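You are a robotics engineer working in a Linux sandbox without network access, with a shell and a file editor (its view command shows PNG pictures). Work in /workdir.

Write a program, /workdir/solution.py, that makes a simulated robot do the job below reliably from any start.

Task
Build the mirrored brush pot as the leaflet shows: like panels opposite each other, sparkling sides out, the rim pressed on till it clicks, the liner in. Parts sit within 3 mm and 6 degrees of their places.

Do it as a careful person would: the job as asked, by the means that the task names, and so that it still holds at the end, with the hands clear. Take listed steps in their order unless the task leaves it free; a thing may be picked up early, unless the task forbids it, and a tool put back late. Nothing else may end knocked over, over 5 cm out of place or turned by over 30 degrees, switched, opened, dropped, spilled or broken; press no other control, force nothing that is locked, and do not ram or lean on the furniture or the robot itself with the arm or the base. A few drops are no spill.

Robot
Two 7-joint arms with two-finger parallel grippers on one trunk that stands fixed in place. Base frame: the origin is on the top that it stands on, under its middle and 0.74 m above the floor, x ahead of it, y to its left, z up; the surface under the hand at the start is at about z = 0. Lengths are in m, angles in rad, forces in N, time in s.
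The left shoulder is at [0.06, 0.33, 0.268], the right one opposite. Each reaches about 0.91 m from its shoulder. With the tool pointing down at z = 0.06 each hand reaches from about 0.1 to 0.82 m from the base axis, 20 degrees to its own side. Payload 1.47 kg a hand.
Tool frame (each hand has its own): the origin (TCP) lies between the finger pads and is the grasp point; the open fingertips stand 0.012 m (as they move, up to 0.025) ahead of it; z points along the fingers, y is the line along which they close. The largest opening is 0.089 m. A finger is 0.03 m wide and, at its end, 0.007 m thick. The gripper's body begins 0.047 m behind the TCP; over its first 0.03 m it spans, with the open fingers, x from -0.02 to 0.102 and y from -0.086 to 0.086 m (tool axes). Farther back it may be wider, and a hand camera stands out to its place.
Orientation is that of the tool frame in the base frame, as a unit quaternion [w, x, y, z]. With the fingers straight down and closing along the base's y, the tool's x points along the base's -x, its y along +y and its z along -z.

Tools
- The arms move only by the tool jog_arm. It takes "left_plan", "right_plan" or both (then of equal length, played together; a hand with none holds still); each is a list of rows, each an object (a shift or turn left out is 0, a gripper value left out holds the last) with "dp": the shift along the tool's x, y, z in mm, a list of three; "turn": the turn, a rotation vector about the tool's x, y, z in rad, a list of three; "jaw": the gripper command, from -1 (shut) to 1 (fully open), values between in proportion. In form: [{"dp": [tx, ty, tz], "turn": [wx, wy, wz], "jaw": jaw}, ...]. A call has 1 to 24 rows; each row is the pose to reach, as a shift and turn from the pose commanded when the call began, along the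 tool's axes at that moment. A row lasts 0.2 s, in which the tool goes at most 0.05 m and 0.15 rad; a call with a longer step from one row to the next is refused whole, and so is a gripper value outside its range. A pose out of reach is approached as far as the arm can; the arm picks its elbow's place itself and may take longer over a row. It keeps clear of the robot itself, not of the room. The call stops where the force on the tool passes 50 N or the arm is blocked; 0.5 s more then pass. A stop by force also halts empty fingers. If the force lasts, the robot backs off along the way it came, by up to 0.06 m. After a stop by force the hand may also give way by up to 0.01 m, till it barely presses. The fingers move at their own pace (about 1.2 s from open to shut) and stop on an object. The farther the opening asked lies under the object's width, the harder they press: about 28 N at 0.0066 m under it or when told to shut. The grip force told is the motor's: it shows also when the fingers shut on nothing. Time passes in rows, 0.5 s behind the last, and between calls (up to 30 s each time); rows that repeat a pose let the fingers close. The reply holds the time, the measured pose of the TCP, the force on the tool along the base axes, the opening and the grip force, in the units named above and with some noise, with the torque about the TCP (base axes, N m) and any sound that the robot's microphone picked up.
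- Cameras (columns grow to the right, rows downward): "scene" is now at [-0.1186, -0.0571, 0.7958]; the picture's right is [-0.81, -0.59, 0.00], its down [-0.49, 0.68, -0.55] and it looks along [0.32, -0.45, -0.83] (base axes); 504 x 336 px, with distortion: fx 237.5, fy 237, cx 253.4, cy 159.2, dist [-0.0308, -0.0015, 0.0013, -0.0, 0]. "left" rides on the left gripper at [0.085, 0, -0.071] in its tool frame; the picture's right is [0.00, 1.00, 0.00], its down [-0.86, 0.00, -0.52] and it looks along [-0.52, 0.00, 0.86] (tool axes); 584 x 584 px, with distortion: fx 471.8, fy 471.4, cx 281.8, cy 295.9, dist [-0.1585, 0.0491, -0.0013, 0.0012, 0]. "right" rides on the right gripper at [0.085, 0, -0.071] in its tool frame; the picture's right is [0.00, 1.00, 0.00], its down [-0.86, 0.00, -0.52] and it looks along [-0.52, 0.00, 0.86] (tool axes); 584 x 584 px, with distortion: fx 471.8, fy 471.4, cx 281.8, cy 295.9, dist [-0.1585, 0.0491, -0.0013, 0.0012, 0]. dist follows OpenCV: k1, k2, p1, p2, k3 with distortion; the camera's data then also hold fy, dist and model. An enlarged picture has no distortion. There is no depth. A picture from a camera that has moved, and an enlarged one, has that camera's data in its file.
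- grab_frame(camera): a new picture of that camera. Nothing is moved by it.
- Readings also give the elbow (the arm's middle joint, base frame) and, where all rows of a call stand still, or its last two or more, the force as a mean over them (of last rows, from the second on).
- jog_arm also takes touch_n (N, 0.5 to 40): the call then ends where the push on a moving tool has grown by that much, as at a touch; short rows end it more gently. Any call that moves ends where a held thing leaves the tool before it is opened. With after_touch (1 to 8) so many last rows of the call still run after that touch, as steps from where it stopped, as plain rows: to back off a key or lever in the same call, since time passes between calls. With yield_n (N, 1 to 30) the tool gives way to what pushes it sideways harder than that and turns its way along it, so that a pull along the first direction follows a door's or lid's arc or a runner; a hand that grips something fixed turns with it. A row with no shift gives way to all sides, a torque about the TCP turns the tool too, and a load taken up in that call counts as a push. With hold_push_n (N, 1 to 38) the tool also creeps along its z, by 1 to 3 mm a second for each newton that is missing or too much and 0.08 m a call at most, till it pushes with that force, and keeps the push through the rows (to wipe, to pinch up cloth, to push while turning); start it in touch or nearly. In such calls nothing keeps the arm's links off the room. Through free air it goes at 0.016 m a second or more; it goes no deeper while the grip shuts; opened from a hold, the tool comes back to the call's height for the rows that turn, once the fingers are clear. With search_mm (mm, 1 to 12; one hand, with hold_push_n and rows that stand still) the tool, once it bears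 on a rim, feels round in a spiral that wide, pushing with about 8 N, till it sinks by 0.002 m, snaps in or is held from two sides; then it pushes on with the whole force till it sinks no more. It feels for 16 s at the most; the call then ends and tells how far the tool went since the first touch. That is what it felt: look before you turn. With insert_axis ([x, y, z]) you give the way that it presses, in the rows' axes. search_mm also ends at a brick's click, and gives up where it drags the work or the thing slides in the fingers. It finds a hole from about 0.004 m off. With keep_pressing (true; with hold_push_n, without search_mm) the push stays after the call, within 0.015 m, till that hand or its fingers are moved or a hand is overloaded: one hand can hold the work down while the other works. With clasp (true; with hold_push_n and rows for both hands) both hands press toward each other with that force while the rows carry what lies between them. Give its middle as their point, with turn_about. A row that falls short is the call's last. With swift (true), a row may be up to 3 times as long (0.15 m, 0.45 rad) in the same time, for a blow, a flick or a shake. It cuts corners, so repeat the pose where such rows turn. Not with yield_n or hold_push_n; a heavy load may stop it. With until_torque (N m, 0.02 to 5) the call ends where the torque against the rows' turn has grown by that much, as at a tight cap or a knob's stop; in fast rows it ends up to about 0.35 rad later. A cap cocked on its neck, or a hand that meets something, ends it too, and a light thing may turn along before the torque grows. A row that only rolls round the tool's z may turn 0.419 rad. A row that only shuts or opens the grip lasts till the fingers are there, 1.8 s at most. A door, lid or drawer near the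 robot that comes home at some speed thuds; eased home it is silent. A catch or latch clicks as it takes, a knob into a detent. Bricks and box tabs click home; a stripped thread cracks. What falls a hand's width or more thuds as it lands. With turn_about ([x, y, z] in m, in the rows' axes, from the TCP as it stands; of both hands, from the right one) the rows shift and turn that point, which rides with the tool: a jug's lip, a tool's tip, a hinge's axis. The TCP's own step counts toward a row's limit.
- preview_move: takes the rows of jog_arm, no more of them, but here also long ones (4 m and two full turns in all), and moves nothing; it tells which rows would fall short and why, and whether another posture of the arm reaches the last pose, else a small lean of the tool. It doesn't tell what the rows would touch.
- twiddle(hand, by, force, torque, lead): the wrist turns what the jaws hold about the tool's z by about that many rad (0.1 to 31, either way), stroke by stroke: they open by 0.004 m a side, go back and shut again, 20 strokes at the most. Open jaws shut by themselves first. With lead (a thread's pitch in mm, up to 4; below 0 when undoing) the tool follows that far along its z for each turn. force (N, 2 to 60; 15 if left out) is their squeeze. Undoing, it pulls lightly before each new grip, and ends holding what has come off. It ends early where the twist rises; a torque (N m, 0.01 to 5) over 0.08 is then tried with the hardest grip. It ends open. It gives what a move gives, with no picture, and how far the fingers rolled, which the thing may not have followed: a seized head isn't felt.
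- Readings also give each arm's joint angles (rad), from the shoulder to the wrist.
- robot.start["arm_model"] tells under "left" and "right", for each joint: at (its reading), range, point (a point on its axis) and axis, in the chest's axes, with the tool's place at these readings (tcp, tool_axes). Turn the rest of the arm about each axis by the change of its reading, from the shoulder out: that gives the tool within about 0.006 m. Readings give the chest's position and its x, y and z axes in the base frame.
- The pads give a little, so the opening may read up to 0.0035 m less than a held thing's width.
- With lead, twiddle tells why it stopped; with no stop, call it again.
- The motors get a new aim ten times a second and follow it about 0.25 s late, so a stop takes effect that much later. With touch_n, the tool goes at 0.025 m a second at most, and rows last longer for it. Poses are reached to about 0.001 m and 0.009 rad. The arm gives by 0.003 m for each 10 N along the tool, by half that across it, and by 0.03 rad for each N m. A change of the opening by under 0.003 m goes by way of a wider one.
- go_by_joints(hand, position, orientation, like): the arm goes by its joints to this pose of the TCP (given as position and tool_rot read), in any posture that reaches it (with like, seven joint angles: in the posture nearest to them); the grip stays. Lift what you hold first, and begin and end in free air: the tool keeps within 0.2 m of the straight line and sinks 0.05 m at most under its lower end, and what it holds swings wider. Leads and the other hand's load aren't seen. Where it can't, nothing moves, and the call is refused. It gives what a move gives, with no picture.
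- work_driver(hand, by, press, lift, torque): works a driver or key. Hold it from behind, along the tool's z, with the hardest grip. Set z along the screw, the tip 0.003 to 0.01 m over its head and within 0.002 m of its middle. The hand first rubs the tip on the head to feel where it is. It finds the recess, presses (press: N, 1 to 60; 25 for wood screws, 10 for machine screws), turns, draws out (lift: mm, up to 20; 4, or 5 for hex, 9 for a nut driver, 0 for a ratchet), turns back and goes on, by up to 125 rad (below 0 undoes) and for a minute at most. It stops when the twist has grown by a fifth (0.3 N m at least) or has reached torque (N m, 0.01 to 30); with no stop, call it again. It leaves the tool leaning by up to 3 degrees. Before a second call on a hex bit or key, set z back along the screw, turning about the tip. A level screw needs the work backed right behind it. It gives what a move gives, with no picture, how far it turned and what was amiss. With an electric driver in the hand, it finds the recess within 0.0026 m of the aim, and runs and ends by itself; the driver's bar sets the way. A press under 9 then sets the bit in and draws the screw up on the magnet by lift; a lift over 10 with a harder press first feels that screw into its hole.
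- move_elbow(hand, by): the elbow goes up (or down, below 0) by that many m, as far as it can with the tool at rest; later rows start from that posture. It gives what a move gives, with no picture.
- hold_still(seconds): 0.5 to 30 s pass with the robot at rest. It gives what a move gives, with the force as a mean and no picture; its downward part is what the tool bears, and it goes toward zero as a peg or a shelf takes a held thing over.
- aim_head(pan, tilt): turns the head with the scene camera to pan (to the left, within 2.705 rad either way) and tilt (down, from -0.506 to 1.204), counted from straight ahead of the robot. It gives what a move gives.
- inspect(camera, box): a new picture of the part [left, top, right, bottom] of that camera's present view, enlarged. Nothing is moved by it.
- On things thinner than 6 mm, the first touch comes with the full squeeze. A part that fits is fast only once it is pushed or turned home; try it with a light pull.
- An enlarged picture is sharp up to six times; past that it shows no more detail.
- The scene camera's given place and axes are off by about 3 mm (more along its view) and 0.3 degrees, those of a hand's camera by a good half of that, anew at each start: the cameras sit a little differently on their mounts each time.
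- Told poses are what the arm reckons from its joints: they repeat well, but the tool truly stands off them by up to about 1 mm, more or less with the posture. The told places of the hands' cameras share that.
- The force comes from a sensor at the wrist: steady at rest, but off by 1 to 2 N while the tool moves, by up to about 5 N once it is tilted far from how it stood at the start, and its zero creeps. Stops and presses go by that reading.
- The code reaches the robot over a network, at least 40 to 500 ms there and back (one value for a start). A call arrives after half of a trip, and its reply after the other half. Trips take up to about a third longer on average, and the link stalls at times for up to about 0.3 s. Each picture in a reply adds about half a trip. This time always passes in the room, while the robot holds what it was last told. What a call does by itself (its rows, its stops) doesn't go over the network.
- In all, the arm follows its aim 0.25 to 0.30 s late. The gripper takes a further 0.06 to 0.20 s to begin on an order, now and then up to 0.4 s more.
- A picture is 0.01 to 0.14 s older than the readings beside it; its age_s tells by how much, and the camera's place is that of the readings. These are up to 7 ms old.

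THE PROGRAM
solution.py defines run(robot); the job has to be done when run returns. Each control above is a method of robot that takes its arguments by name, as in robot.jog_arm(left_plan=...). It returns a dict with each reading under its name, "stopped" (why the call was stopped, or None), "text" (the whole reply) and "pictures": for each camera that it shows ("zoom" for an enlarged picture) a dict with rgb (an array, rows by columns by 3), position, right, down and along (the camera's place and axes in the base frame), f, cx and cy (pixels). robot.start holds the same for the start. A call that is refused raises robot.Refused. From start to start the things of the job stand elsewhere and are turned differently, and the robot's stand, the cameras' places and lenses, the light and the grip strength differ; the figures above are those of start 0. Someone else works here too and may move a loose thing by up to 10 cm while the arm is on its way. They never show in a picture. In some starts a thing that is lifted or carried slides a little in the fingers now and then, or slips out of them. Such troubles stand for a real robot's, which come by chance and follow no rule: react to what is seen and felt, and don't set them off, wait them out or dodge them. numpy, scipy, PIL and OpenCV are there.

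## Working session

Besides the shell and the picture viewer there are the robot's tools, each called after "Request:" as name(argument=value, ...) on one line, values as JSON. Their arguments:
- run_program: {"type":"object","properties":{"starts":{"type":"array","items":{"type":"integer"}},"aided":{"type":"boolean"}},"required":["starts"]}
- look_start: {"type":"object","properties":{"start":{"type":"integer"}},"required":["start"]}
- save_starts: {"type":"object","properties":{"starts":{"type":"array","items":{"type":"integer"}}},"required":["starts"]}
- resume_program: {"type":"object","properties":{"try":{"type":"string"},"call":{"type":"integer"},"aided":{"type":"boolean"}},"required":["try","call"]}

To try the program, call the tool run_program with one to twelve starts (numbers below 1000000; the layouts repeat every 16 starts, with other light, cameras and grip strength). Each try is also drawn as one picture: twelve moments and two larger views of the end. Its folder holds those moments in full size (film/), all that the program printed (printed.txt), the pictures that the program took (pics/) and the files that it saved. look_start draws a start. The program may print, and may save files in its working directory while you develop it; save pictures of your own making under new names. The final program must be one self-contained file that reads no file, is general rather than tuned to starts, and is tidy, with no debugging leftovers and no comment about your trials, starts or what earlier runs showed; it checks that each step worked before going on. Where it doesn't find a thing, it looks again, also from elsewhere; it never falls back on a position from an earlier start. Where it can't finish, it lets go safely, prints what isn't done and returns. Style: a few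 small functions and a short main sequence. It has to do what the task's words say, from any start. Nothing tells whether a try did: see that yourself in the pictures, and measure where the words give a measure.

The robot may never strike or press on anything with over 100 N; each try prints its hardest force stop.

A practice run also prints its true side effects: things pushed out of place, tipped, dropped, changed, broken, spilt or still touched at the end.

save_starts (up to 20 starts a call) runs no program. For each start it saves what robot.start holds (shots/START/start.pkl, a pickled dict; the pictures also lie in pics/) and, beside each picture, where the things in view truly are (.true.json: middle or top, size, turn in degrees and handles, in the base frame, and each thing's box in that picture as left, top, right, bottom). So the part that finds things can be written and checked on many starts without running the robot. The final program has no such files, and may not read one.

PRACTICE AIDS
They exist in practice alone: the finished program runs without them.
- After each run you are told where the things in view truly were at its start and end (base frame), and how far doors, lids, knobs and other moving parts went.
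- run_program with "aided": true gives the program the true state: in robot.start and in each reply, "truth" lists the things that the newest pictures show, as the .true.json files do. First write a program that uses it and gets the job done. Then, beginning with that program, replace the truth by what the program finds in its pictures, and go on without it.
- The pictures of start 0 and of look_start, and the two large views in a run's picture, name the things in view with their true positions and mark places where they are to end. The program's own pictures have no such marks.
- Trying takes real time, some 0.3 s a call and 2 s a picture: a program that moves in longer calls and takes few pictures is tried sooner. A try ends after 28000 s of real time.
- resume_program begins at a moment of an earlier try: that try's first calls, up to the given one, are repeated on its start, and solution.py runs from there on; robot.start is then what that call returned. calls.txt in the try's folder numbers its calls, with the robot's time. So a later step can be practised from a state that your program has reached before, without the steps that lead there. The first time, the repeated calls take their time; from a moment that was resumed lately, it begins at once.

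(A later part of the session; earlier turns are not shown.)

```bash
cd /workdir && ls && ls src dev runs && cat mk.sh && cat src/a_geom.py
```

```text
dev
lg.sh
log.txt
mk.sh
pics
runs
shots
solution.py
src
start0
dev:
base.py
drop.py
e1.py
e2.py
e3.py
e4.py
elbow.py
lib.py
sheet.py
show.py
st.py
sub.py
t1.py
t10.py
t11.py
t12.py
t2.py
t3.py
t4.py
t5.py
t6.py
t7.py
t8.py
t9.py
tools.py
trace.py
x1.py

runs:
002_start0
003_start0
004_start0
005_start2
006_start2
007_start2
008_start4
009_start13
010_start13
011_start16
011_start17
011_start18
011_start19
011_start20
011_start21
011_start22
011_start23
011_start24
011_start25
011_start26
011_start27
012_start13
013_start13
014_start13
015_start13
015_start2
016_start0
016_start1
016_start10
016_start2
016_start3
016_start5
017_start34
017_start37
017_start43
017_start46
017_start47
018_start34
018_start37
018_start43
018_start46
019_start48
019_start49
019_start52
019_start53
019_start54
019_start55
019_start56
019_start57
019_start58
019_start60
019_start61
019_start62
020_start48
020_start49
020_start50
020_start51
020_start52
020_start58
021_start48

src:
a_geom.py
b_vision.py
c_arm.py
d_bench.py
e_job.py
#!/bin/bash
# mk.sh [dev files...]: build solution.py
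cd /workdir; cat src/[a-z]_*.py "$@" > solution.py; python3 -c "import ast;ast.parse(open('solution.py').read())" && python3 -c "import solution" && wc -l solution.py; rm -rf __pycache__
"""Builds the mirrored brush pot with the right arm, guided by its hand camera, touch and sound.

Poses are 4x4 matrices in the base frame. A thing's frame lies in the middle of the face it stands on.
"""
import re
from collections import namedtuple
from contextlib import suppress
from copy import copy
from functools import cache
from itertools import product

import cv2
import numpy as np
from scipy.optimize import linear_sum_assignment
from scipy.spatial import ConvexHull, cKDTree
from scipy.spatial.transform import Rotation

MM = 0.001
QUARTER = np.pi / 2


class Trouble(Exception):
    """A step did not work out."""


# ---------------------------------------------------------------- poses

def pose(x=0., y=0., z=0., yaw=0., pitch=0., roll=0.):
    T = np.eye(4)
    T[:3, :3] = Rotation.from_euler('ZYX', [yaw, pitch, roll]).as_matrix()
    T[:3, 3] = x, y, z
    return T


def from_vector(v):
    """The pose of a shift and a rotation vector."""
    T = np.eye(4)
    T[:3, :3] = Rotation.from_rotvec(v[3:]).as_matrix()
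    T[:3, 3] = v[:3]
    return T


def to_vector(T):
    return np.r_[T[:3, 3], Rotation.from_matrix(T[:3, :3]).as_rotvec()]


def inv(T):
    return np.linalg.inv(T)


def apply(T, points):
    return np.asarray(points) @ T[:3, :3].T + T[:3, 3]


def drawn_back(tool, by):
    return tool @ pose(z=-by)


def turned(T, count):
    return [pose(yaw=2 * np.pi * k / count) @ T for k in range(count)]


def on_table(T):
    return pose(*T[:2, 3], 0, yaw_of(T))


def raised(T, by):
    return pose(z=by) @ T


def yaw_of(T):
    return np.arctan2(T[1, 0], T[0, 0])


def wrap(angle, period=2 * np.pi):
    return (angle + period / 2) % period - period / 2


def norm(v):
    return np.linalg.norm(v, axis=-1)


def thinned(points, step):
    return points[np.unique(np.round(points / step), axis=0, return_index=True)[1]]


# ---------------------------------------------------------------- shapes (sizes in mm)

def rectangle(wide, deep, x=0, y=0):
    return np.array([(-1, -1), (1, -1), (1, 1), (-1, 1)]) * (wide / 2, deep / 2) + (x, y)


def circle(radius):
    angles = np.arange(48) * np.pi / 24
    return radius * np.c_[np.cos(angles), np.sin(angles)]


def loop(outline, z):
    corners = [(x, y, z) for x, y in outline]
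    return list(zip(corners, corners[1:] + corners[:1]))


def prism(outline, low, high):
    return loop(outline, low) + loop(outline, high) + [((x, y, low), (x, y, high)) for x, y in outline]


def sample(edges, least):
    """Points along edges, with the edges' directions."""
    points, ways = [], []
    for a, b in np.array(edges, float):
        count = max(least, round(norm(b - a) / 2))
        points += [a + (b - a) * (k + 0.5) / count for k in range(count)]
        ways += [(b - a) / norm(b - a)] * count
    return np.array(points) * MM, np.array(ways)


class Shape:
    """The edges that a camera can see of a thing, and the convex solids that it is made of."""

    def __init__(self, name, edges, solids, period=QUARTER, least=4):
        self.name, self.period = name, period
        self.points, self.ways = sample(edges, least)
        corners = [np.reshape(solid, (-1, 3)) * MM for solid in solids]
        self.solids = [np.unique(ConvexHull(c).equations.round(6), axis=0) for c in corners]
        self.top = self.points[:, 2].max()

    def hides(self, eye, points):
        """Which points (in the thing's frame) lie behind it, seen from the eye."""
        hidden = np.zeros(len(points), bool)
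        for planes in self.solids:
            height = planes[:, :3] @ eye + planes[:, 3] + 0.05 * MM
            slope = (points - eye) @ planes[:, :3].T + 1e-12
            at = -height / slope
            hidden |= np.where(slope < 0, at, 0).max(1).clip(0) < np.where(slope > 0, at, 1).min(1).clip(None, 1)
        return hidden

    def distance(self, points):
        """About how far each point lies outside the thing."""
        return np.min([(points @ planes[:, :3].T + planes[:, 3]).max(-1) for planes in self.solids], 0)


def joined(things):
    """One shape made of (shape, pose) pairs."""
    whole = copy(things[0][0])
    whole.points = np.vstack([apply(T, shape.points) for shape, T in things])
    whole.ways = np.vstack([shape.ways @ T[:3, :3].T for shape, T in things])
    whole.solids = [planes @ inv(T) for shape, T in things for planes in shape.solids]
    whole.top = whole.points[:, 2].max()
    return whole


SIGNS = [(-1, -1), (1, -1), (1, 1), (-1, 1)]
POST_SECTION = [(-8, -8), (8, -8), (8, -2.5), (4, -2.5), (4, 2.5), (8, 2.5),
                (8, 8), (2.5, 8), (2.5, 4), (-2.5, 4), (-2.5, 8), (-8, 8)]
POST_CORE = rectangle(12, 12, -2, -2)
POST_LIPS = [rectangle(4, 5.5, 6, -5.25), rectangle(5.5, 4, -5.25, 6), rectangle(5.5, 5.5, 5.25, 5.25)]
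TENON = prism(rectangle(8, 8), -8.5, 118.5) + loop(rectangle(5.6, 5.6), -11) + loop(rectangle(5.6, 5.6), 121)
PANEL_EDGES = prism(rectangle(62, 4), 4, 104) + loop(rectangle(58, 2.4), 0) + loop(rectangle(58, 2.4), 108)


def block(name, wide, deep, high, holes=()):
    body = prism(rectangle(wide, deep), 0, high)
    return Shape(name, body + [edge for hole in holes for edge in loop(hole, high)], [body],
                 period=QUARTER if wide == deep else np.pi)


FOOT = block('foot', 116, 116, 24, [rectangle(8.8, 8.8, 36 * i, 36 * j) for i, j in SIGNS])
POST_BLOCK = block('post block', 104, 104, 24)
PANEL_BLOCK = block('panel block', 178, 90, 34)
POST = Shape('post',
             [((x, y, 2), (x, y, 108)) for x, y in POST_SECTION] + loop(POST_CORE, 0) + loop(POST_CORE, 110) + TENON,
             [TENON, prism(POST_CORE, 0, 110)] + [prism(lip, 2, 108) for lip in POST_LIPS])
GROOVE = Shape('groove', [((8, y, 25), (8, y, 105)) for y in (-2.5, 2.5)], [prism(rectangle(16, 16), 0, 110)])
PANEL = Shape('panel', PANEL_EDGES, [PANEL_EDGES], least=8)
RIM = Shape('rim', prism(rectangle(94, 94), 0, 13) + prism(rectangle(56.7, 56.7), 0, 13),
            [prism(bar, 0, 13) for side in (-37.7, 37.7)
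             for bar in (rectangle(94, 18.6, 0, side), rectangle(18.6, 94, side, 0))])
RIM_SOCKETS = Shape('sockets', [edge for i, j in SIGNS for edge in loop(rectangle(8.8, 8.8, 36 * i, 36 * j), 0)],
                    [prism(rectangle(94, 94), 0, 13)], least=8)
LINER_MOUTH = Shape('mouth', loop(circle(25.45), 136), [prism(circle(26.95), 0, 136)], least=2)
LINER = Shape('liner', loop(circle(26.95), 0) + loop(circle(26.95), 136) + loop(circle(25.45), 136),
              [prism(circle(26.95), 0, 136)], period=0.01, least=2)
FINGER_SOLIDS = [prism(rectangle(31, 9, 0, 4.3), -42, 0.5), prism(rectangle(20, 16, 0, 8), -45, -6),
                 loop(rectangle(30, 16, 0, 16), -28) + loop(rectangle(36, 60, 0, 30), -75)]
FINGER = Shape('finger', FINGER_SOLIDS[0], FINGER_SOLIDS)
PALM_SOLIDS = [prism(rectangle(127, 50, 43.5), -100, -47), prism(rectangle(76, 120), -150, -77),
               prism(rectangle(90, 90), -290, -150)]  # camera, gripper body and wrist
PALM = Shape('palm', PALM_SOLIDS[0] + PALM_SOLIDS[1], PALM_SOLIDS)


def fingertip(opening):
    """How far the fingertips stand ahead of the TCP."""
    return np.interp(opening, [0, 0.03, 0.055, 0.07, 0.089], [0.025, 0.0245, 0.022, 0.0185, 0.012])


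def fingers(tool, opening):
    return [(FINGER, tool @ pose(yaw=side) @ pose(0, opening / 2, fingertip(opening))) for side in (0, np.pi)]


def coarse(shape):
    """The shape with fewer points, for quick tests."""
    shape = copy(shape)
    shape.points = thinned(shape.points, 4 * MM)
    return shape


@cache
def hand(opening):
    return coarse(joined([(PALM, pose())] + fingers(pose(), opening)))


def clearance(tool, opening, shape):
    """The gap between the hand and a shape, in whose frame the tool's pose is given."""
    return min(hand(opening).distance(apply(inv(tool), shape.points)).min(),
               shape.distance(apply(tool, hand(opening).points)).min())
```

```bash
cd /workdir && cat src/b_vision.py
```

```text
# ---------------------------------------------------------------- pictures

COLOURS = {  # bounds on log(red / green) and log(green / blue), with the table as grey
    'stone': ((-0.12, -0.2), (0.03, -0.03)), 'wood': ((0.12, 0.1), (0.32, 0.36)),
    'gold': ((-0.1, 0.37), (0.6, 3)), 'teal': ((-3, -0.3), (-0.3, 0.2))}


def colour_ratios(rgb):
    return -np.diff(np.log(cv2.GaussianBlur(rgb.astype(np.float32), (0, 0), 1.5) + 8), axis=2)


def has_colour(ratios, colour):
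    low, high = COLOURS[colour]
    return ((ratios > low) & (ratios < high)).all(-1)


def edge_field(rgb, blur=1.):
    """Per pixel a vector: its length tells how surely an edge is there, its angle is twice that of its normal."""
    smooth = cv2.GaussianBlur(np.log(rgb.astype(np.float32) + 40), (0, 0), blur)
    gx, gy = (cv2.Sobel(smooth, -1, *order, scale=1 / 8) for order in ((1, 0), (0, 1)))
    energy = (gx * gx + gy * gy).sum(2, keepdims=True)
    noise = max(np.median(energy[energy > 0]), np.float32(5e-6))
    return np.stack([(gx * gx - gy * gy).sum(2), 2 * (gx * gy).sum(2)], -1) / (energy + 8 * noise)


def doubled(normals):
    x, y = normals.T
    return np.c_[x * x - y * y, 2 * x * y]


def lookup(image, pixels):
    return cv2.remap(image, np.ascontiguousarray(pixels, np.float32), None, cv2.INTER_LINEAR)


def told_camera(data):
    T = np.eye(4)
    T[:3] = np.stack([data[key] for key in ('right', 'down', 'along', 'position')], 1)
    return from_vector(to_vector(T))


def project(lens, camera, points):
    x, y, depth = np.moveaxis(apply(inv(camera), points), -1, 0)
    x, y = (np.clip(c / np.maximum(depth, MM), -1.5, 1.5) for c in (x, y))
    k1, k2, p1, p2, k3 = lens.get('dist', np.zeros(5))
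    r2 = x * x + y * y
    k = 1 + r2 * (k1 + r2 * (k2 + r2 * k3))
    x, y = x * k + 2 * p1 * x * y + p2 * (r2 + 2 * x * x), y * k + 2 * p2 * x * y + p1 * (r2 + 2 * y * y)
    return np.stack([lens['f'] * x + lens['cx'], lens.get('fy', lens['f']) * y + lens['cy']], -1)


class Picture:
    """A picture with its camera's pose and the (shape, pose) pairs that may stand in its view."""

    def __init__(self, data, camera, in_view=()):
        self.data, self.rgb, self.camera, self.in_view = data, data['rgb'], camera, list(in_view)
        self.field = edge_field(self.rgb)
        self.smooth = cv2.GaussianBlur(self.rgb.astype(np.float32), (0, 0), 1.)

    def project(self, points):
        return project(self.data, self.camera, points)

    def covers(self, pixels):
        return ((pixels > 4) & (pixels < np.array(self.rgb.shape[1::-1]) - 5)).all(-1)

    def sees(self, points, things):
        seen = self.covers(self.project(points))
        for shape, T in things:
            seen[seen] = ~shape.hides(apply(inv(T), self.camera[:3, 3]), apply(inv(T), points[seen]))
        return seen

    def outline(self, shape, T):
        """A thing's visible edge points: their pixels, their normals, and how they move as the thing is moved."""
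        seen = self.sees(apply(T, shape.points), [(shape, T)] + self.in_view)
        points = shape.points[seen]
        pixels = self.project(apply(T, points))
        way = self.project(apply(T, points + 0.1 * MM * shape.ways[seen])) - pixels
        motion = [self.project(apply(T @ from_vector(nudge), points)) - pixels for nudge in 1e-5 * np.eye(6)]
        return pixels, way[:, ::-1] * (1, -1) / (norm(way)[:, None] + 1e-12), np.stack(motion, -1) / 1e-5

    def nearest_edges(self, pixels, normals, reach):
        """How far along each normal the strongest edge lies, in pixels, and how well it runs the right way."""
        steps = np.arange(-reach - 1, reach + 1.1, 0.5)
        profile = lookup(self.smooth, pixels[:, None] + steps[:, None] * normals[:, None])
        slope = norm(profile[:, 2:] - profile[:, :-2])
        peak = slope[:, 1:-1].argmax(1)
        a, b, c = (slope[np.arange(len(peak)), peak + k] for k in range(3))
        offset = steps[peak + 2] + np.clip(0.25 * (c - a) / np.maximum(2 * b - a - c, 1e-6), -0.5, 0.5)
        agreement = (lookup(self.field, (pixels + offset[:, None] * normals)[None])[0] * doubled(normals)).sum(1)
        return offset, agreement.clip(0) * (b >= np.maximum(a, c))


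class Pictures(Picture):
    """Several pictures that count as one."""

    def __init__(self, pictures):
        self.pictures = pictures
        self.field, self.smooth = np.vstack([p.field for p in pictures]), np.vstack([p.smooth for p in pictures])

    def outline(self, shape, T):
        pixels, normals, motion = zip(*[picture.outline(shape, T) for picture in self.pictures])
        tops = np.cumsum([0] + [len(picture.rgb) for picture in self.pictures])
        return np.vstack([p + (0, top) for p, top in zip(pixels, tops)]), np.vstack(normals), np.vstack(motion)


def candidates(shape, colour, pictures):
    """Likely poses of a thing that stands on the table, best first, by the outline and colour of its top."""
    step = 2.5 * MM
    x, y = np.meshgrid(np.arange(-0.16, 0.64, step), np.arange(-1.06, 0.26, step))
    evidence, views = 0, 0
    for picture in pictures:
        plane = np.stack([x, y, np.full_like(x, shape.top)], -1)
        seen = picture.sees(plane.reshape(-1, 3), picture.in_view).reshape(*x.shape, 1)
        ratios, pixels = colour_ratios(picture.rgb), picture.project(plane)
        tinted = has_colour(lookup(ratios - np.median(ratios, (0, 1)), pixels), colour)
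        evidence += np.dstack([edge_field(lookup(picture.smooth, pixels), 0.6), tinted]) * seen
        views += seen
    evidence = (evidence / np.maximum(views, 1.2)).astype(np.float32)
    half = int(norm(shape.points[:, :2]).max() / step) + 2
    yaws = np.arange(0, shape.period, np.radians(3))
    scores = [cv2.matchTemplate(evidence, stencil(shape, yaw, half, step), cv2.TM_CCORR) for yaw in yaws]
    best, turn, found = np.max(scores, 0), np.argmax(scores, 0), []
    for _ in range(3):
        _, score, _, (i, j) = cv2.minMaxLoc(best)
        found.append((score, pose(x[0, i + half], y[j + half, 0], 0, yaws[turn[j, i]])))
        cv2.circle(best, (i, j), 16, -1, -1)
    return found


def stencil(shape, yaw, half, step):
    """What a thing's top looks like in plan: two layers for its edges and one for its area."""
    layers = np.zeros((2 * half + 1, 2 * half + 1, 3), np.float32)
    on_top = shape.points[:, 2] > shape.top - 0.01 * MM
    cells = np.round(apply(pose(yaw=yaw), shape.points[on_top])[:, :2] / step).astype(int) + half
    layers[cells[:, 1], cells[:, 0], :2] = -doubled(apply(pose(yaw=yaw), shape.ways[on_top])[:, :2])
    layers /= len(np.unique(cells, axis=0))
    below = np.array([(i, j, -1) for j, i in product(range(-half, half + 1), repeat=2)]) * step
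    area = shape.hides(np.array([0, 0, 99.]), apply(pose(yaw=-yaw), below)).reshape(layers.shape[:2])
    layers[..., 2] = 0.6 * area / area.sum()
    return layers


def search(shape, T, picture, span):
    """The pose within span (shifts and turns in the thing's frame) whose edges agree best with the picture."""
    axes = np.diag(span)[span > 0]
    for _ in range(8):
        pixels, normals, motion = (a[::len(a) // 400 + 1] for a in picture.outline(shape, T))
        if len(pixels) < 10 or not len(axes):
            break
        share, travel, mix = np.linalg.svd(np.einsum('ni,nik->nk', normals, motion) @ axes.T, full_matrices=False)
        axes, travel, step = mix @ axes, 0.6 * travel * np.abs(share).max(0), 0.7
        while np.prod(2 * np.round(travel / step) + 1) > 12000:
            step *= 1.15
        counts = np.round(travel / step).astype(int)
        moves = np.array(list(product(*[np.arange(-n, n + 1) / max(n, 1) for n in counts]))) @ axes
        places = pixels + np.einsum('nik,mk->mni', motion, moves, optimize=True)
        field = cv2.GaussianBlur(picture.field, (0, 0), step / 2)
        T = T @ from_vector(moves[np.argmax(lookup(field, places).reshape(len(moves), -1) @ doubled(normals).ravel())])
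        axes = axes * np.minimum(3 / np.maximum(counts, 1), 0.8)[:, None]
        if step < 1:
            break
    return T


def stand_alone(pixels, normals):
    """Which edge points have no second edge so near that the two blur into one."""
    gaps = pixels[:, None] - pixels
    across = np.abs(np.einsum('mni,mi->mn', gaps, normals))
    return ~((norm(gaps) < 6) & (across > 0.6) & (across < 3.5) & (np.abs(normals @ normals.T) > 0.95)).any(1)


def fit(shape, guess, picture, span, slack):
    """A thing's pose and how well its edges are seen there (0 to 1).

    It is searched for within span of the guess; in the ways not searched it may stray by about slack.
    """
    T, spread, score = search(shape, guess, picture, span), np.maximum(span, slack), 0.
    for reach in (3, 2, 1.5, 1.5, 1):
        pixels, normals, motion = (a[::len(a) // 900 + 1] for a in picture.outline(shape, T))
        if len(pixels) < 10:
            return T, 0.
        offset, agreement = picture.nearest_edges(pixels, normals, reach)
        trust = np.where(stand_alone(pixels, normals), TRUST, TRUST / 10) / len(pixels)
        weight = trust * agreement ** 2 / (1 + (3 * offset / reach) ** 2)
        J = np.einsum('ni,nik->nk', normals, motion)
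        change = np.linalg.solve(J.T * weight @ J + np.diag(spread ** -2.),
                                 J.T * weight @ offset - to_vector(inv(guess) @ T) / spread ** 2)
        T, score = T @ from_vector(change), agreement.mean()
    return T, score


def leeway(x=0., y=0., z=0., roll=0., pitch=0., yaw=0.):
    """Shifts in mm and turns in degrees as a vector."""
    return np.r_[np.array([x, y, z]) * MM, np.radians([roll, pitch, yaw])]


TRUST = 30
HELD = leeway(1, 1, 1, 0.3, 0.2, 0.5)
LEVEL = leeway(0.3, 0.3, 0.7, 0.15, 0.15, 0.3)


def showing(mark, T, picture, hidden=0.):
    """How clearly the edges of a mark show at a pose."""
    pixels, normals, _ = picture.outline(mark, T)
    return picture.nearest_edges(pixels, normals, 2)[1].mean() if len(pixels) > 40 else hidden


# ---------------------------------------------------------------- things that lie anyhow

def edge_cloud(pictures):
    """The points in space that the edges in the first picture stand for, by where the other pictures agree."""
    first, heights = pictures[0], np.arange(-0.006, 0.19, 0.0012)

    def rays(pixels):
        slopes = (pixels - (first.data['cx'], first.data['cy'])) / first.data['f']
        ways = np.c_[slopes, np.ones(len(pixels))] @ first.camera[:3, :3].T
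        return first.camera[:3, 3] + (heights - first.camera[2, 3])[:, None, None] * ways / ways[:, 2:]

    def mismatch(detail):
        return cv2.blur(cv2.absdiff(detail, details[0]), (5, 5))[rows, columns].sum(1)

    lights = [np.log(picture.smooth + 40) - np.log(39) for picture in pictures]
    details = [np.uint8(128 + 127 * np.tanh(8 * (light - cv2.GaussianBlur(light, (0, 0), 2.5)))) for light in lights]
    rows, columns = np.nonzero(cv2.Canny(np.uint8(120 * lights[0]), 12, 24))
    size = first.rgb.shape[1::-1]
    corners = np.float32((rectangle(0.6, 0.6) + 0.5) * size)
    costs = [[mismatch(cv2.warpPerspective(detail, cv2.findHomography(picture.project(plane), corners)[0], size))
              for picture, detail in zip(pictures[1:], details[1:])] for plane in rays(corners)]
    cost = (np.array(costs) / mismatch(np.full_like(details[0], 128)).clip(1)).clip(0, 1).mean(1)
    best = cost.argmin(0)
    rival = np.where(np.abs(heights[:, None] - heights[best]) > 0.008, cost, 1).min(0)
    sure = cost.min(0) < np.minimum(0.6, rival - 0.1)
    return rays(np.c_[columns, rows][sure])[best[sure], np.arange(sure.sum())]


def without_leaflet(cloud):
    """The cloud without its one large sloping plane, if it has any."""
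    a, b, c = cloud[np.random.default_rng(0).integers(len(cloud), size=(3, 500))]
    normals = np.cross(b - a, c - a)
    normals /= norm(normals)[:, None] + 1e-12
    on_plane = (np.abs(cloud @ normals.T - (a * normals).sum(1)) < 7 * MM) & (abs(abs(normals[:, 2]) - 0.55) < 0.3)
    leaflet = on_plane[:, on_plane.sum(0).argmax()]
    return cloud[~leaflet] if leaflet.sum() > 400 and norm(cloud[leaflet].std(0)) > 0.055 else cloud


def snuggle(shape, T, cloud):
    """Draws a shape from a rough pose onto a cloud of edge points. Gives the pose and how well it fits there."""
    own = cKDTree(shape.points)
    for reach in np.geomspace(0.03, 0.003, 14):
        near = apply(inv(T), cloud.data[cloud.query_ball_point(apply(T, (0, 0, shape.top / 2)), 0.085)])
        (gaps, theirs), (offs, mine) = cloud.query(apply(T, shape.points)), own.query(near)
        a, b = np.vstack([shape.points, shape.points[mine]]), np.vstack([apply(inv(T), cloud.data[theirs]), near])
        weight = np.hstack([(1 + (d / reach) ** 2) ** -2 / (len(d) + 1) for d in (gaps, offs)])
        here, there = np.average(a, 0, weight), np.average(b, 0, weight)
        turn = Rotation.align_vectors(b - there + (a - here) / 100, a - here, weight)[0].as_rotvec()
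        T = T @ from_vector(np.r_[here + 1.5 * (there - here), 1.5 * turn]) @ pose(*-here)
    beside = abs(shape.distance(near) - 8 * MM) < 4 * MM
    return T, min((gaps < 3 * MM).sum(), (offs < 3 * MM).sum()) - beside.sum()


def likely_poses(shape, cloud):
    """The poses in which a shape fits a cloud of edge points best, at three different places."""
    shape, tree, found = coarse(shape), cKDTree(cloud), []
    middles = thinned(np.array([cloud[near].mean(0) for near in tree.query_ball_point(cloud, 0.07)]), 0.03)
    starts = np.c_[np.resize(middles, (700, 3)), Rotation.random(700, random_state=0).as_rotvec()]
    tries = [snuggle(shape, from_vector(start) @ pose(z=-shape.top / 2), tree) for start in starts]
    for T, score in sorted(tries, key=lambda result: -result[1]):
        if score > 10 and all(norm(apply(T - other, (0, 0, shape.top / 2))) > 0.02 for other in found):
            found.append(T)
    return found[:3]
```

```bash
cd /workdir && cat src/c_arm.py && cat src/d_bench.py
```

```text
# ---------------------------------------------------------------- the arm

FLIP = pose(roll=np.pi)
WIDE_OPEN = 0.089
TRAVEL_HEIGHT = 0.32
HAND = MM * np.array([(0, 0, -247, 65), (0, 0, -150, 45), (70, 0, -80, 40), (0, -20, -60, 45), (0, 20, -60, 45),
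                      (0, -18, 12, 16), (0, 18, 12, 16)])  # wrist, body, camera, knuckles and fingers as balls
COLUMN_RADIUS = 0.065


def downward(x=0., y=0., z=0., heading=0., lean=0.):
    """A pose of the tool with the fingers down, the camera toward heading and the wrist leaning that way."""
    return pose(x, y, z, heading, lean) @ FLIP


class Arm:
    def __init__(self, robot, hand):
        self.robot, self.hand = robot, hand
        self.base = pose(0.06, 0.33 if hand == 'left' else -0.33)
        self.sounds, self.load = [], []  # the load is given as (shape, pose in the tool's frame) pairs
        self.read(robot.start)
        self.aim = self.tool
        self.lens = robot.grab_frame(camera=hand)['pictures'][hand]
        self.mount, self.mount_error = inv(self.tool) @ told_camera(self.lens), np.eye(4)

    def read(self, reply):
        self.tool = pose(*reply[self.hand + '_position'])
        self.tool[:3, :3] = Rotation.from_quat(np.roll(reply[self.hand + '_tool_rot'], -1)).as_matrix()
        self.opening = reply[self.hand + '_opening']
        self.sounds += re.findall(r'\w+', str(reply.get('heard', '')))

    def follow(self, aim, reply):
        """Keeps track of the commanded pose, from which rows count, and of the load. Tells if nothing was touched."""
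        self.read(reply)
        error, stopped = to_vector(inv(aim) @ self.tool), reply['stopped'] or ''
        lost = stopped or norm(error[:3]) > 2 * MM or norm(error[3:]) > 0.015
        self.aim = self.tool if lost else aim @ from_vector(0.3 * error)
        if self.load and ('left the tool' in stopped or self.opening < 1.5 * MM):
            self.load = []
            raise Trouble('it slipped out of the fingers')
        if stopped and 'as much as was asked' not in stopped:
            raise Trouble(stopped)
        return not stopped

    def polar(self, T):
        """A tool pose as bearing, radius and height from the arm's column, and the tool's twist, lean and roll."""
        T = inv(self.base) @ T @ FLIP
        bearing = np.arctan2(T[1, 3], T[0, 3])
        heading, lean, roll = Rotation.from_matrix(T[:3, :3]).as_euler('ZYX')
        return np.array([bearing, norm(T[:2, 3]), T[2, 3], wrap(heading - bearing), lean, roll])

    def from_polar(self, bearing, radius, height, twist=0., lean=0., roll=0.):
        return self.base @ pose(yaw=bearing) @ pose(radius, 0, height, twist, lean, roll) @ FLIP

    def ease(self, T):
        """How well a tool pose suits the arm: the reach to spare in m, less for a leaning, twisted or far hand."""
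        radii = norm(apply(inv(self.base) @ T, HAND[:, :3])[:, :2])
        shoulder = apply(inv(T) @ self.base, (0, 0, 0.268))
        fold = np.hypot(norm(shoulder[:2]) - 0.076, shoulder[2] + 0.247) - 0.104
        spare = min(0.03, 1.5 * fold, *(radii - HAND[:, 3] - COLUMN_RADIUS))
        return (spare + 3 * min(spare - 0.005, 0) - 0.02 * np.arccos(min(-T[2, 2], 1))
                - 0.15 * max(abs(self.polar(T)[3]) - 2.6, 0) ** 2 - 0.05 * max(radii.max() - 0.35, 0))

    def jog(self, path, opening=None, **options):
        """Leads the tool through the poses. Tells whether it got there without a touch."""
        jaw = {} if opening is None or self.load else {'jaw': 2 * opening / WIDE_OPEN - 1}
        for first in range(0, len(path), 24):
            steps = [to_vector(inv(self.aim) @ T) for T in path[first:first + 24]]
            rows = [dict(dp=list(step[:3] / MM), turn=list(step[3:]), **jaw) for step in steps]
            reply = self.robot.jog_arm(**{self.hand + '_plan': rows}, **options)
            if not self.follow(self.aim @ from_vector(steps[-1]), reply):
                return False
        return True

    def move(self, T, stride=0.04, **options):
        """Goes straight to a pose."""
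        whole = to_vector(inv(self.aim) @ T)
        count = min(24, int(max(norm(whole[:3]) / stride, norm(whole[3:]) / 0.12)) + 1)
        return self.jog([self.aim @ from_vector(whole * (k + 1) / count) for k in range(count)], **options)

    def posture(self, T):
        """Rough joint angles for a tool pose, with the elbow high over the table."""
        x, y, _ = apply(inv(self.base) @ T, HAND[0, :3])
        bearing = np.arctan2(y, x)
        *_, sine, cosine = Rotation.from_matrix((pose(yaw=-bearing) @ T @ FLIP)[:3, :3]).as_quat()
        twist = 2 * np.arctan2(sine, cosine)
        first, last = (bearing, wrap(-twist)) if self.hand == 'right' else (-bearing, wrap(twist - np.pi))
        return [first, -1., 0., 2.5, 0., 1.5 - np.arcsin(T[:2, 2] @ (x, y) / np.hypot(x, y) * 0.999), last]

    def swing(self, T):
        """Goes to a pose by the joints, which keeps the elbow from sinking toward the table."""
        rotation = np.roll(Rotation.from_matrix(T[:3, :3]).as_quat(), 1)
        self.follow(T, self.robot.go_by_joints(hand=self.hand, position=list(T[:3, 3]), orientation=list(rotation),
                                               like=self.posture(T)))

    def travel(self, T, opening=None, height=TRAVEL_HEIGHT):
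        """Goes to a pose over the top of everything, round the arm's column."""
        if norm(T[:2, 3] - self.aim[:2, 3]) > 0.015 or norm(to_vector(inv(self.aim) @ T)[3:]) > 0.2:
            if self.aim[2, 3] < height - 0.01:
                self.move(raised(self.aim, height - self.aim[2, 3]))
            aloft = raised(T, max(height - T[2, 3], 0))
            try:
                self.swing(aloft)
            except self.robot.Refused as refusal:
                print('refused', str(refusal)[:150])
                bearing, _, _, twist = (self.polar(self.aim) + self.polar(T))[:4] / 2
                self.swing(self.from_polar(bearing, 0.28, TRAVEL_HEIGHT, twist))
                self.swing(aloft)
        if opening and abs(opening - self.opening) > 2 * MM:
            self.grip(opening)
        self.move(T)

    def grip(self, opening):
        self.jog([self.aim], opening)

    def look(self, points=None, in_view=()):
        """A picture from the hand camera, enlarged to the points if there are any."""
        if points is None:
            data = self.robot.grab_frame(camera=self.hand)['pictures'][self.hand]
        else:
            pixels, size = project(self.lens, self.tool @ self.mount, points), np.array(self.lens['rgb'].shape[1::-1])
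            half = min(np.ptp(pixels, axis=0).max() / 2 + 24, size.min() / 2)
            middle = np.clip((pixels.min(0) + pixels.max(0)) / 2, half, size - half)
            box = [int(v) for v in np.r_[middle - half, middle + half]]
            data = self.robot.inspect(camera=self.hand, box=box)['pictures']['zoom']
        hand = fingers(self.tool, self.opening) + [(shape, self.tool @ T) for shape, T in self.load]
        return Picture(data, told_camera(data) @ self.mount_error, hand + list(in_view))


# ---------------------------------------------------------------- the parts

def grips(count, *places):
    """Tool poses in a part's frame, upright and leaning, in count turns about the part."""
    return [raised(grip, 0.009 * lean) for place in places for lean in (0, 0.18, 0.35)
            for grip in turned(downward(*place, lean=lean), count)]


# stand: what it waits in; spots: its places on the foot; depth: how far it goes in; width: where it is gripped
Kind = namedtuple('Kind', 'name shape stand spots depth grips width')
SIDES = turned(pose(0, -0.036, 0.024), 4)
POSTS = Kind('post', POST, POST_BLOCK, turned(pose(-0.036, -0.036, 0.024), 4), 0.011, grips(4, (0, 0, 0.106)), 0.016)
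MIRRORS = Kind('mirror panel', PANEL, PANEL_BLOCK, SIDES[0::2], 0.121, grips(2, (0, 0, 0.1)), 0.004)
GLITTERS = MIRRORS._replace(name='glitter panel', spots=SIDES[1::2])
RIMS = Kind('rim', RIM, RIM, turned(pose(z=0.134), 4), 0.011, grips(4, (0, -0.0375, 0.027), (0, 0.0375, 0.027)), 0.019)
LINERS = Kind('liner', LINER, LINER, turned(pose(z=0.024), 4), 0.124, grips(12, (0, 0, 0.136)), 0.054)
POST_SOCKETS = [pose(0.029 * i, 0.029 * j, 0.024) for i, j in SIGNS]
PANEL_SLOTS = [pose(0.047 * i, 0.026 * j, 0.01) for i, j in SIGNS]
UNSORTED = {POST_BLOCK: [(copy(POSTS), T) for T in POST_SOCKETS], PANEL_BLOCK: [(copy(MIRRORS), T) for T in PANEL_SLOTS]}
STANDS = {FOOT: 'stone', PANEL_BLOCK: 'wood', POST_BLOCK: 'wood', RIM: 'gold', LINER: 'teal'}
SEEN = 0.4


# ---------------------------------------------------------------- finding things

class Bench:
    """Where the things stand, and which parts are in the blocks and on the foot."""

    def __init__(self, arm):
        self.arm, self.where, self.grey = arm, {}, None
        self.parts = {FOOT: [], RIM: [(RIMS, pose())], LINER: [(LINERS, pose())], **UNSORTED}

    def contents(self, stand):
        return [(kind.shape, T) for kind, T in self.parts[stand] if kind.shape is not stand]

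    def things(self, without=None):
        return [(shape, self.where[stand] @ T) for stand in self.where if stand is not without
                for shape, T in [(stand, pose())] + self.contents(stand)]

    def view(self, T, distance):
        """Brings the camera to look at the origin of T down its z."""
        cameras = [T @ camera for camera in turned(downward(z=distance), 12)]
        self.arm.travel(max((camera @ inv(self.arm.mount) for camera in cameras), key=self.arm.ease), WIDE_OPEN)

    def locate(self, stand):
        """Measures a thing anew from where the hand is. Gives the picture, or None if the thing is not there."""
        shape, guess = joined([(stand, pose())] + self.contents(stand)), self.where[stand]
        picture = self.arm.look(apply(guess, shape.points), self.things(without=stand))
        if stand is not FOOT:
            shape = stand
            picture.in_view += [(part, guess @ T) for part, T in self.contents(stand)]
        self.where[stand], score = fit(shape, guess, picture, leeway(12, 12, 5, yaw=7), LEVEL)
        if score < SEEN:
            del self.where[stand]
            raise Trouble('the %s is not where it was' % stand.name)
        return picture

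    def confirm(self, stand, guess):
        if all(norm(guess[:2, 3] - T[:2, 3]) > 0.07 for T in self.where.values()):
            self.where[stand] = guess
            self.view(raised(guess, stand.top), 0.42 - stand.top)
            with suppress(Trouble):
                self.locate(stand)

    def survey(self, wanted):
        """Looks over the table for the wanted things, from other places again if some are not found."""
        for radius, height, shift in (0.3, 0.42, 0), (0.36, 0.48, -0.35), (0.25, 0.4, 0.35):
            if all(stand in self.where for stand in wanted):
                return
            pictures = []
            for bearing in np.radians([-80, -35, 10, 55]):
                self.arm.travel(self.arm.from_polar(bearing + shift, radius, height, 0, -0.45), WIDE_OPEN)
                pictures.append(self.arm.look())
            self.grey = np.median([colour_ratios(picture.rgb) for picture in pictures], (0, 1, 2))
            for stand in (stand for stand in wanted if stand not in self.where):
                for score, guess in candidates(stand, STANDS[stand], pictures):
                    if score > 0.6 and stand not in self.where:
                        self.confirm(stand, guess)
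        for stand in set(wanted) - set(self.where):
            raise Trouble('the %s was not found' % stand.name)

    def calibrate(self):
        """Finds how the camera truly sits on the hand, from three views of the foot."""
        arm, turns, places = self.arm, [], []
        bearing, radius = arm.polar(self.where[FOOT] @ FLIP)[:2]
        for twist in 1.7, 0, -1.7:
            arm.travel(arm.from_polar(bearing, max(radius, 0.17), 0.22, twist), height=0.22)
            turns.append(np.c_[-self.locate(FOOT).camera[:3, :3], np.eye(3)[:, :2]])
            places.append(self.where[FOOT][:3, 3])
        arm.mount_error = pose(*np.linalg.lstsq(np.vstack(turns), np.hstack(places), rcond=None)[0][:3])

    def both_sides(self, block, heading):
        """Pictures of a block from two opposite sides, each with the block's pose in it."""
        self.parts[block], views = UNSORTED[block], []
        for side in turned(pose(z=0.075, yaw=heading, pitch=0.5), 2):
            self.view(self.where[block] @ side, 0.33)
            views.append((self.locate(block), self.where[block]))
        return views

    def count_posts(self):
        """Notes which sockets of the block hold a post, and which way its grooves face."""
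        views, found = self.both_sides(POST_BLOCK, -QUARTER / 2), []
        for socket in POST_SOCKETS:
            ways = [socket @ turn for turn in turned(pose(), 4)]
            faces = np.array([max(groove(picture, block @ way) for picture, block in views) for way in ways])
            pairs = faces + np.roll(faces, -1)
            _log('grooves', faces * 100)
            if pairs.max() > 0.7:
                found.append((POSTS, ways[pairs.argmax()]))
        self.parts[POST_BLOCK] = found

    def count_panels(self):
        """Notes which slots of the block hold which panel, and which of its sides sparkles."""
        views, found = self.both_sides(PANEL_BLOCK, -QUARTER), []
        for slot in PANEL_SLOTS:
            grains, tints = zip(*[sparkle(picture, block @ slot) for picture, block in views])
            front = np.argmax(grains)
            _log('sparkle', np.array(grains) * 1000, (tints[front] - self.grey) * 100)
            if max(grains) > max(0.015, 1.5 * min(grains)):
                kind = GLITTERS if has_colour(tints[front] - self.grey, 'gold') else MIRRORS
                found.append((kind, slot @ pose(yaw=np.pi * front)))
        self.parts[PANEL_BLOCK] = found

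    def ease(self, stand, grasps):
        """How well each of the tool poses in a thing's frame suits the arm and keeps clear of the other things."""
        others = cKDTree(joined(self.things(without=stand)).points)
        tools = [self.where[stand] @ grasp for grasp in grasps]
        gaps = [(others.query(apply(T, HAND[:, :3]))[0] - HAND[:, 3]).min() for T in tools]
        return [self.arm.ease(T) + min(gap - 0.015, 0) for T, gap in zip(tools, gaps)]


def groove(picture, post):
    """How clearly a groove shows on the face toward the post's x."""
    pixels, normals, _ = Picture(picture.data, picture.camera).outline(GROOVE, post)
    return picture.nearest_edges(pixels, normals, 3)[1].mean() if len(pixels) > 40 else 0.


def sparkle(picture, panel):
    """How speckled the upper half of a panel looks, and its colour."""
    x, z = np.meshgrid(np.arange(-24, 24, 0.5), np.arange(55, 95, 0.5))
    patch = lookup(picture.rgb, picture.project(apply(panel, np.stack([x, 0 * x, z], -1) * MM)))
    light = np.log(patch.mean(2) + 8)
    grain = cv2.GaussianBlur(light, (0, 0), 1.2) - cv2.GaussianBlur(light, (0, 0), 4)
    return np.median(np.abs(grain)), np.median(colour_ratios(patch), (0, 1))
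```

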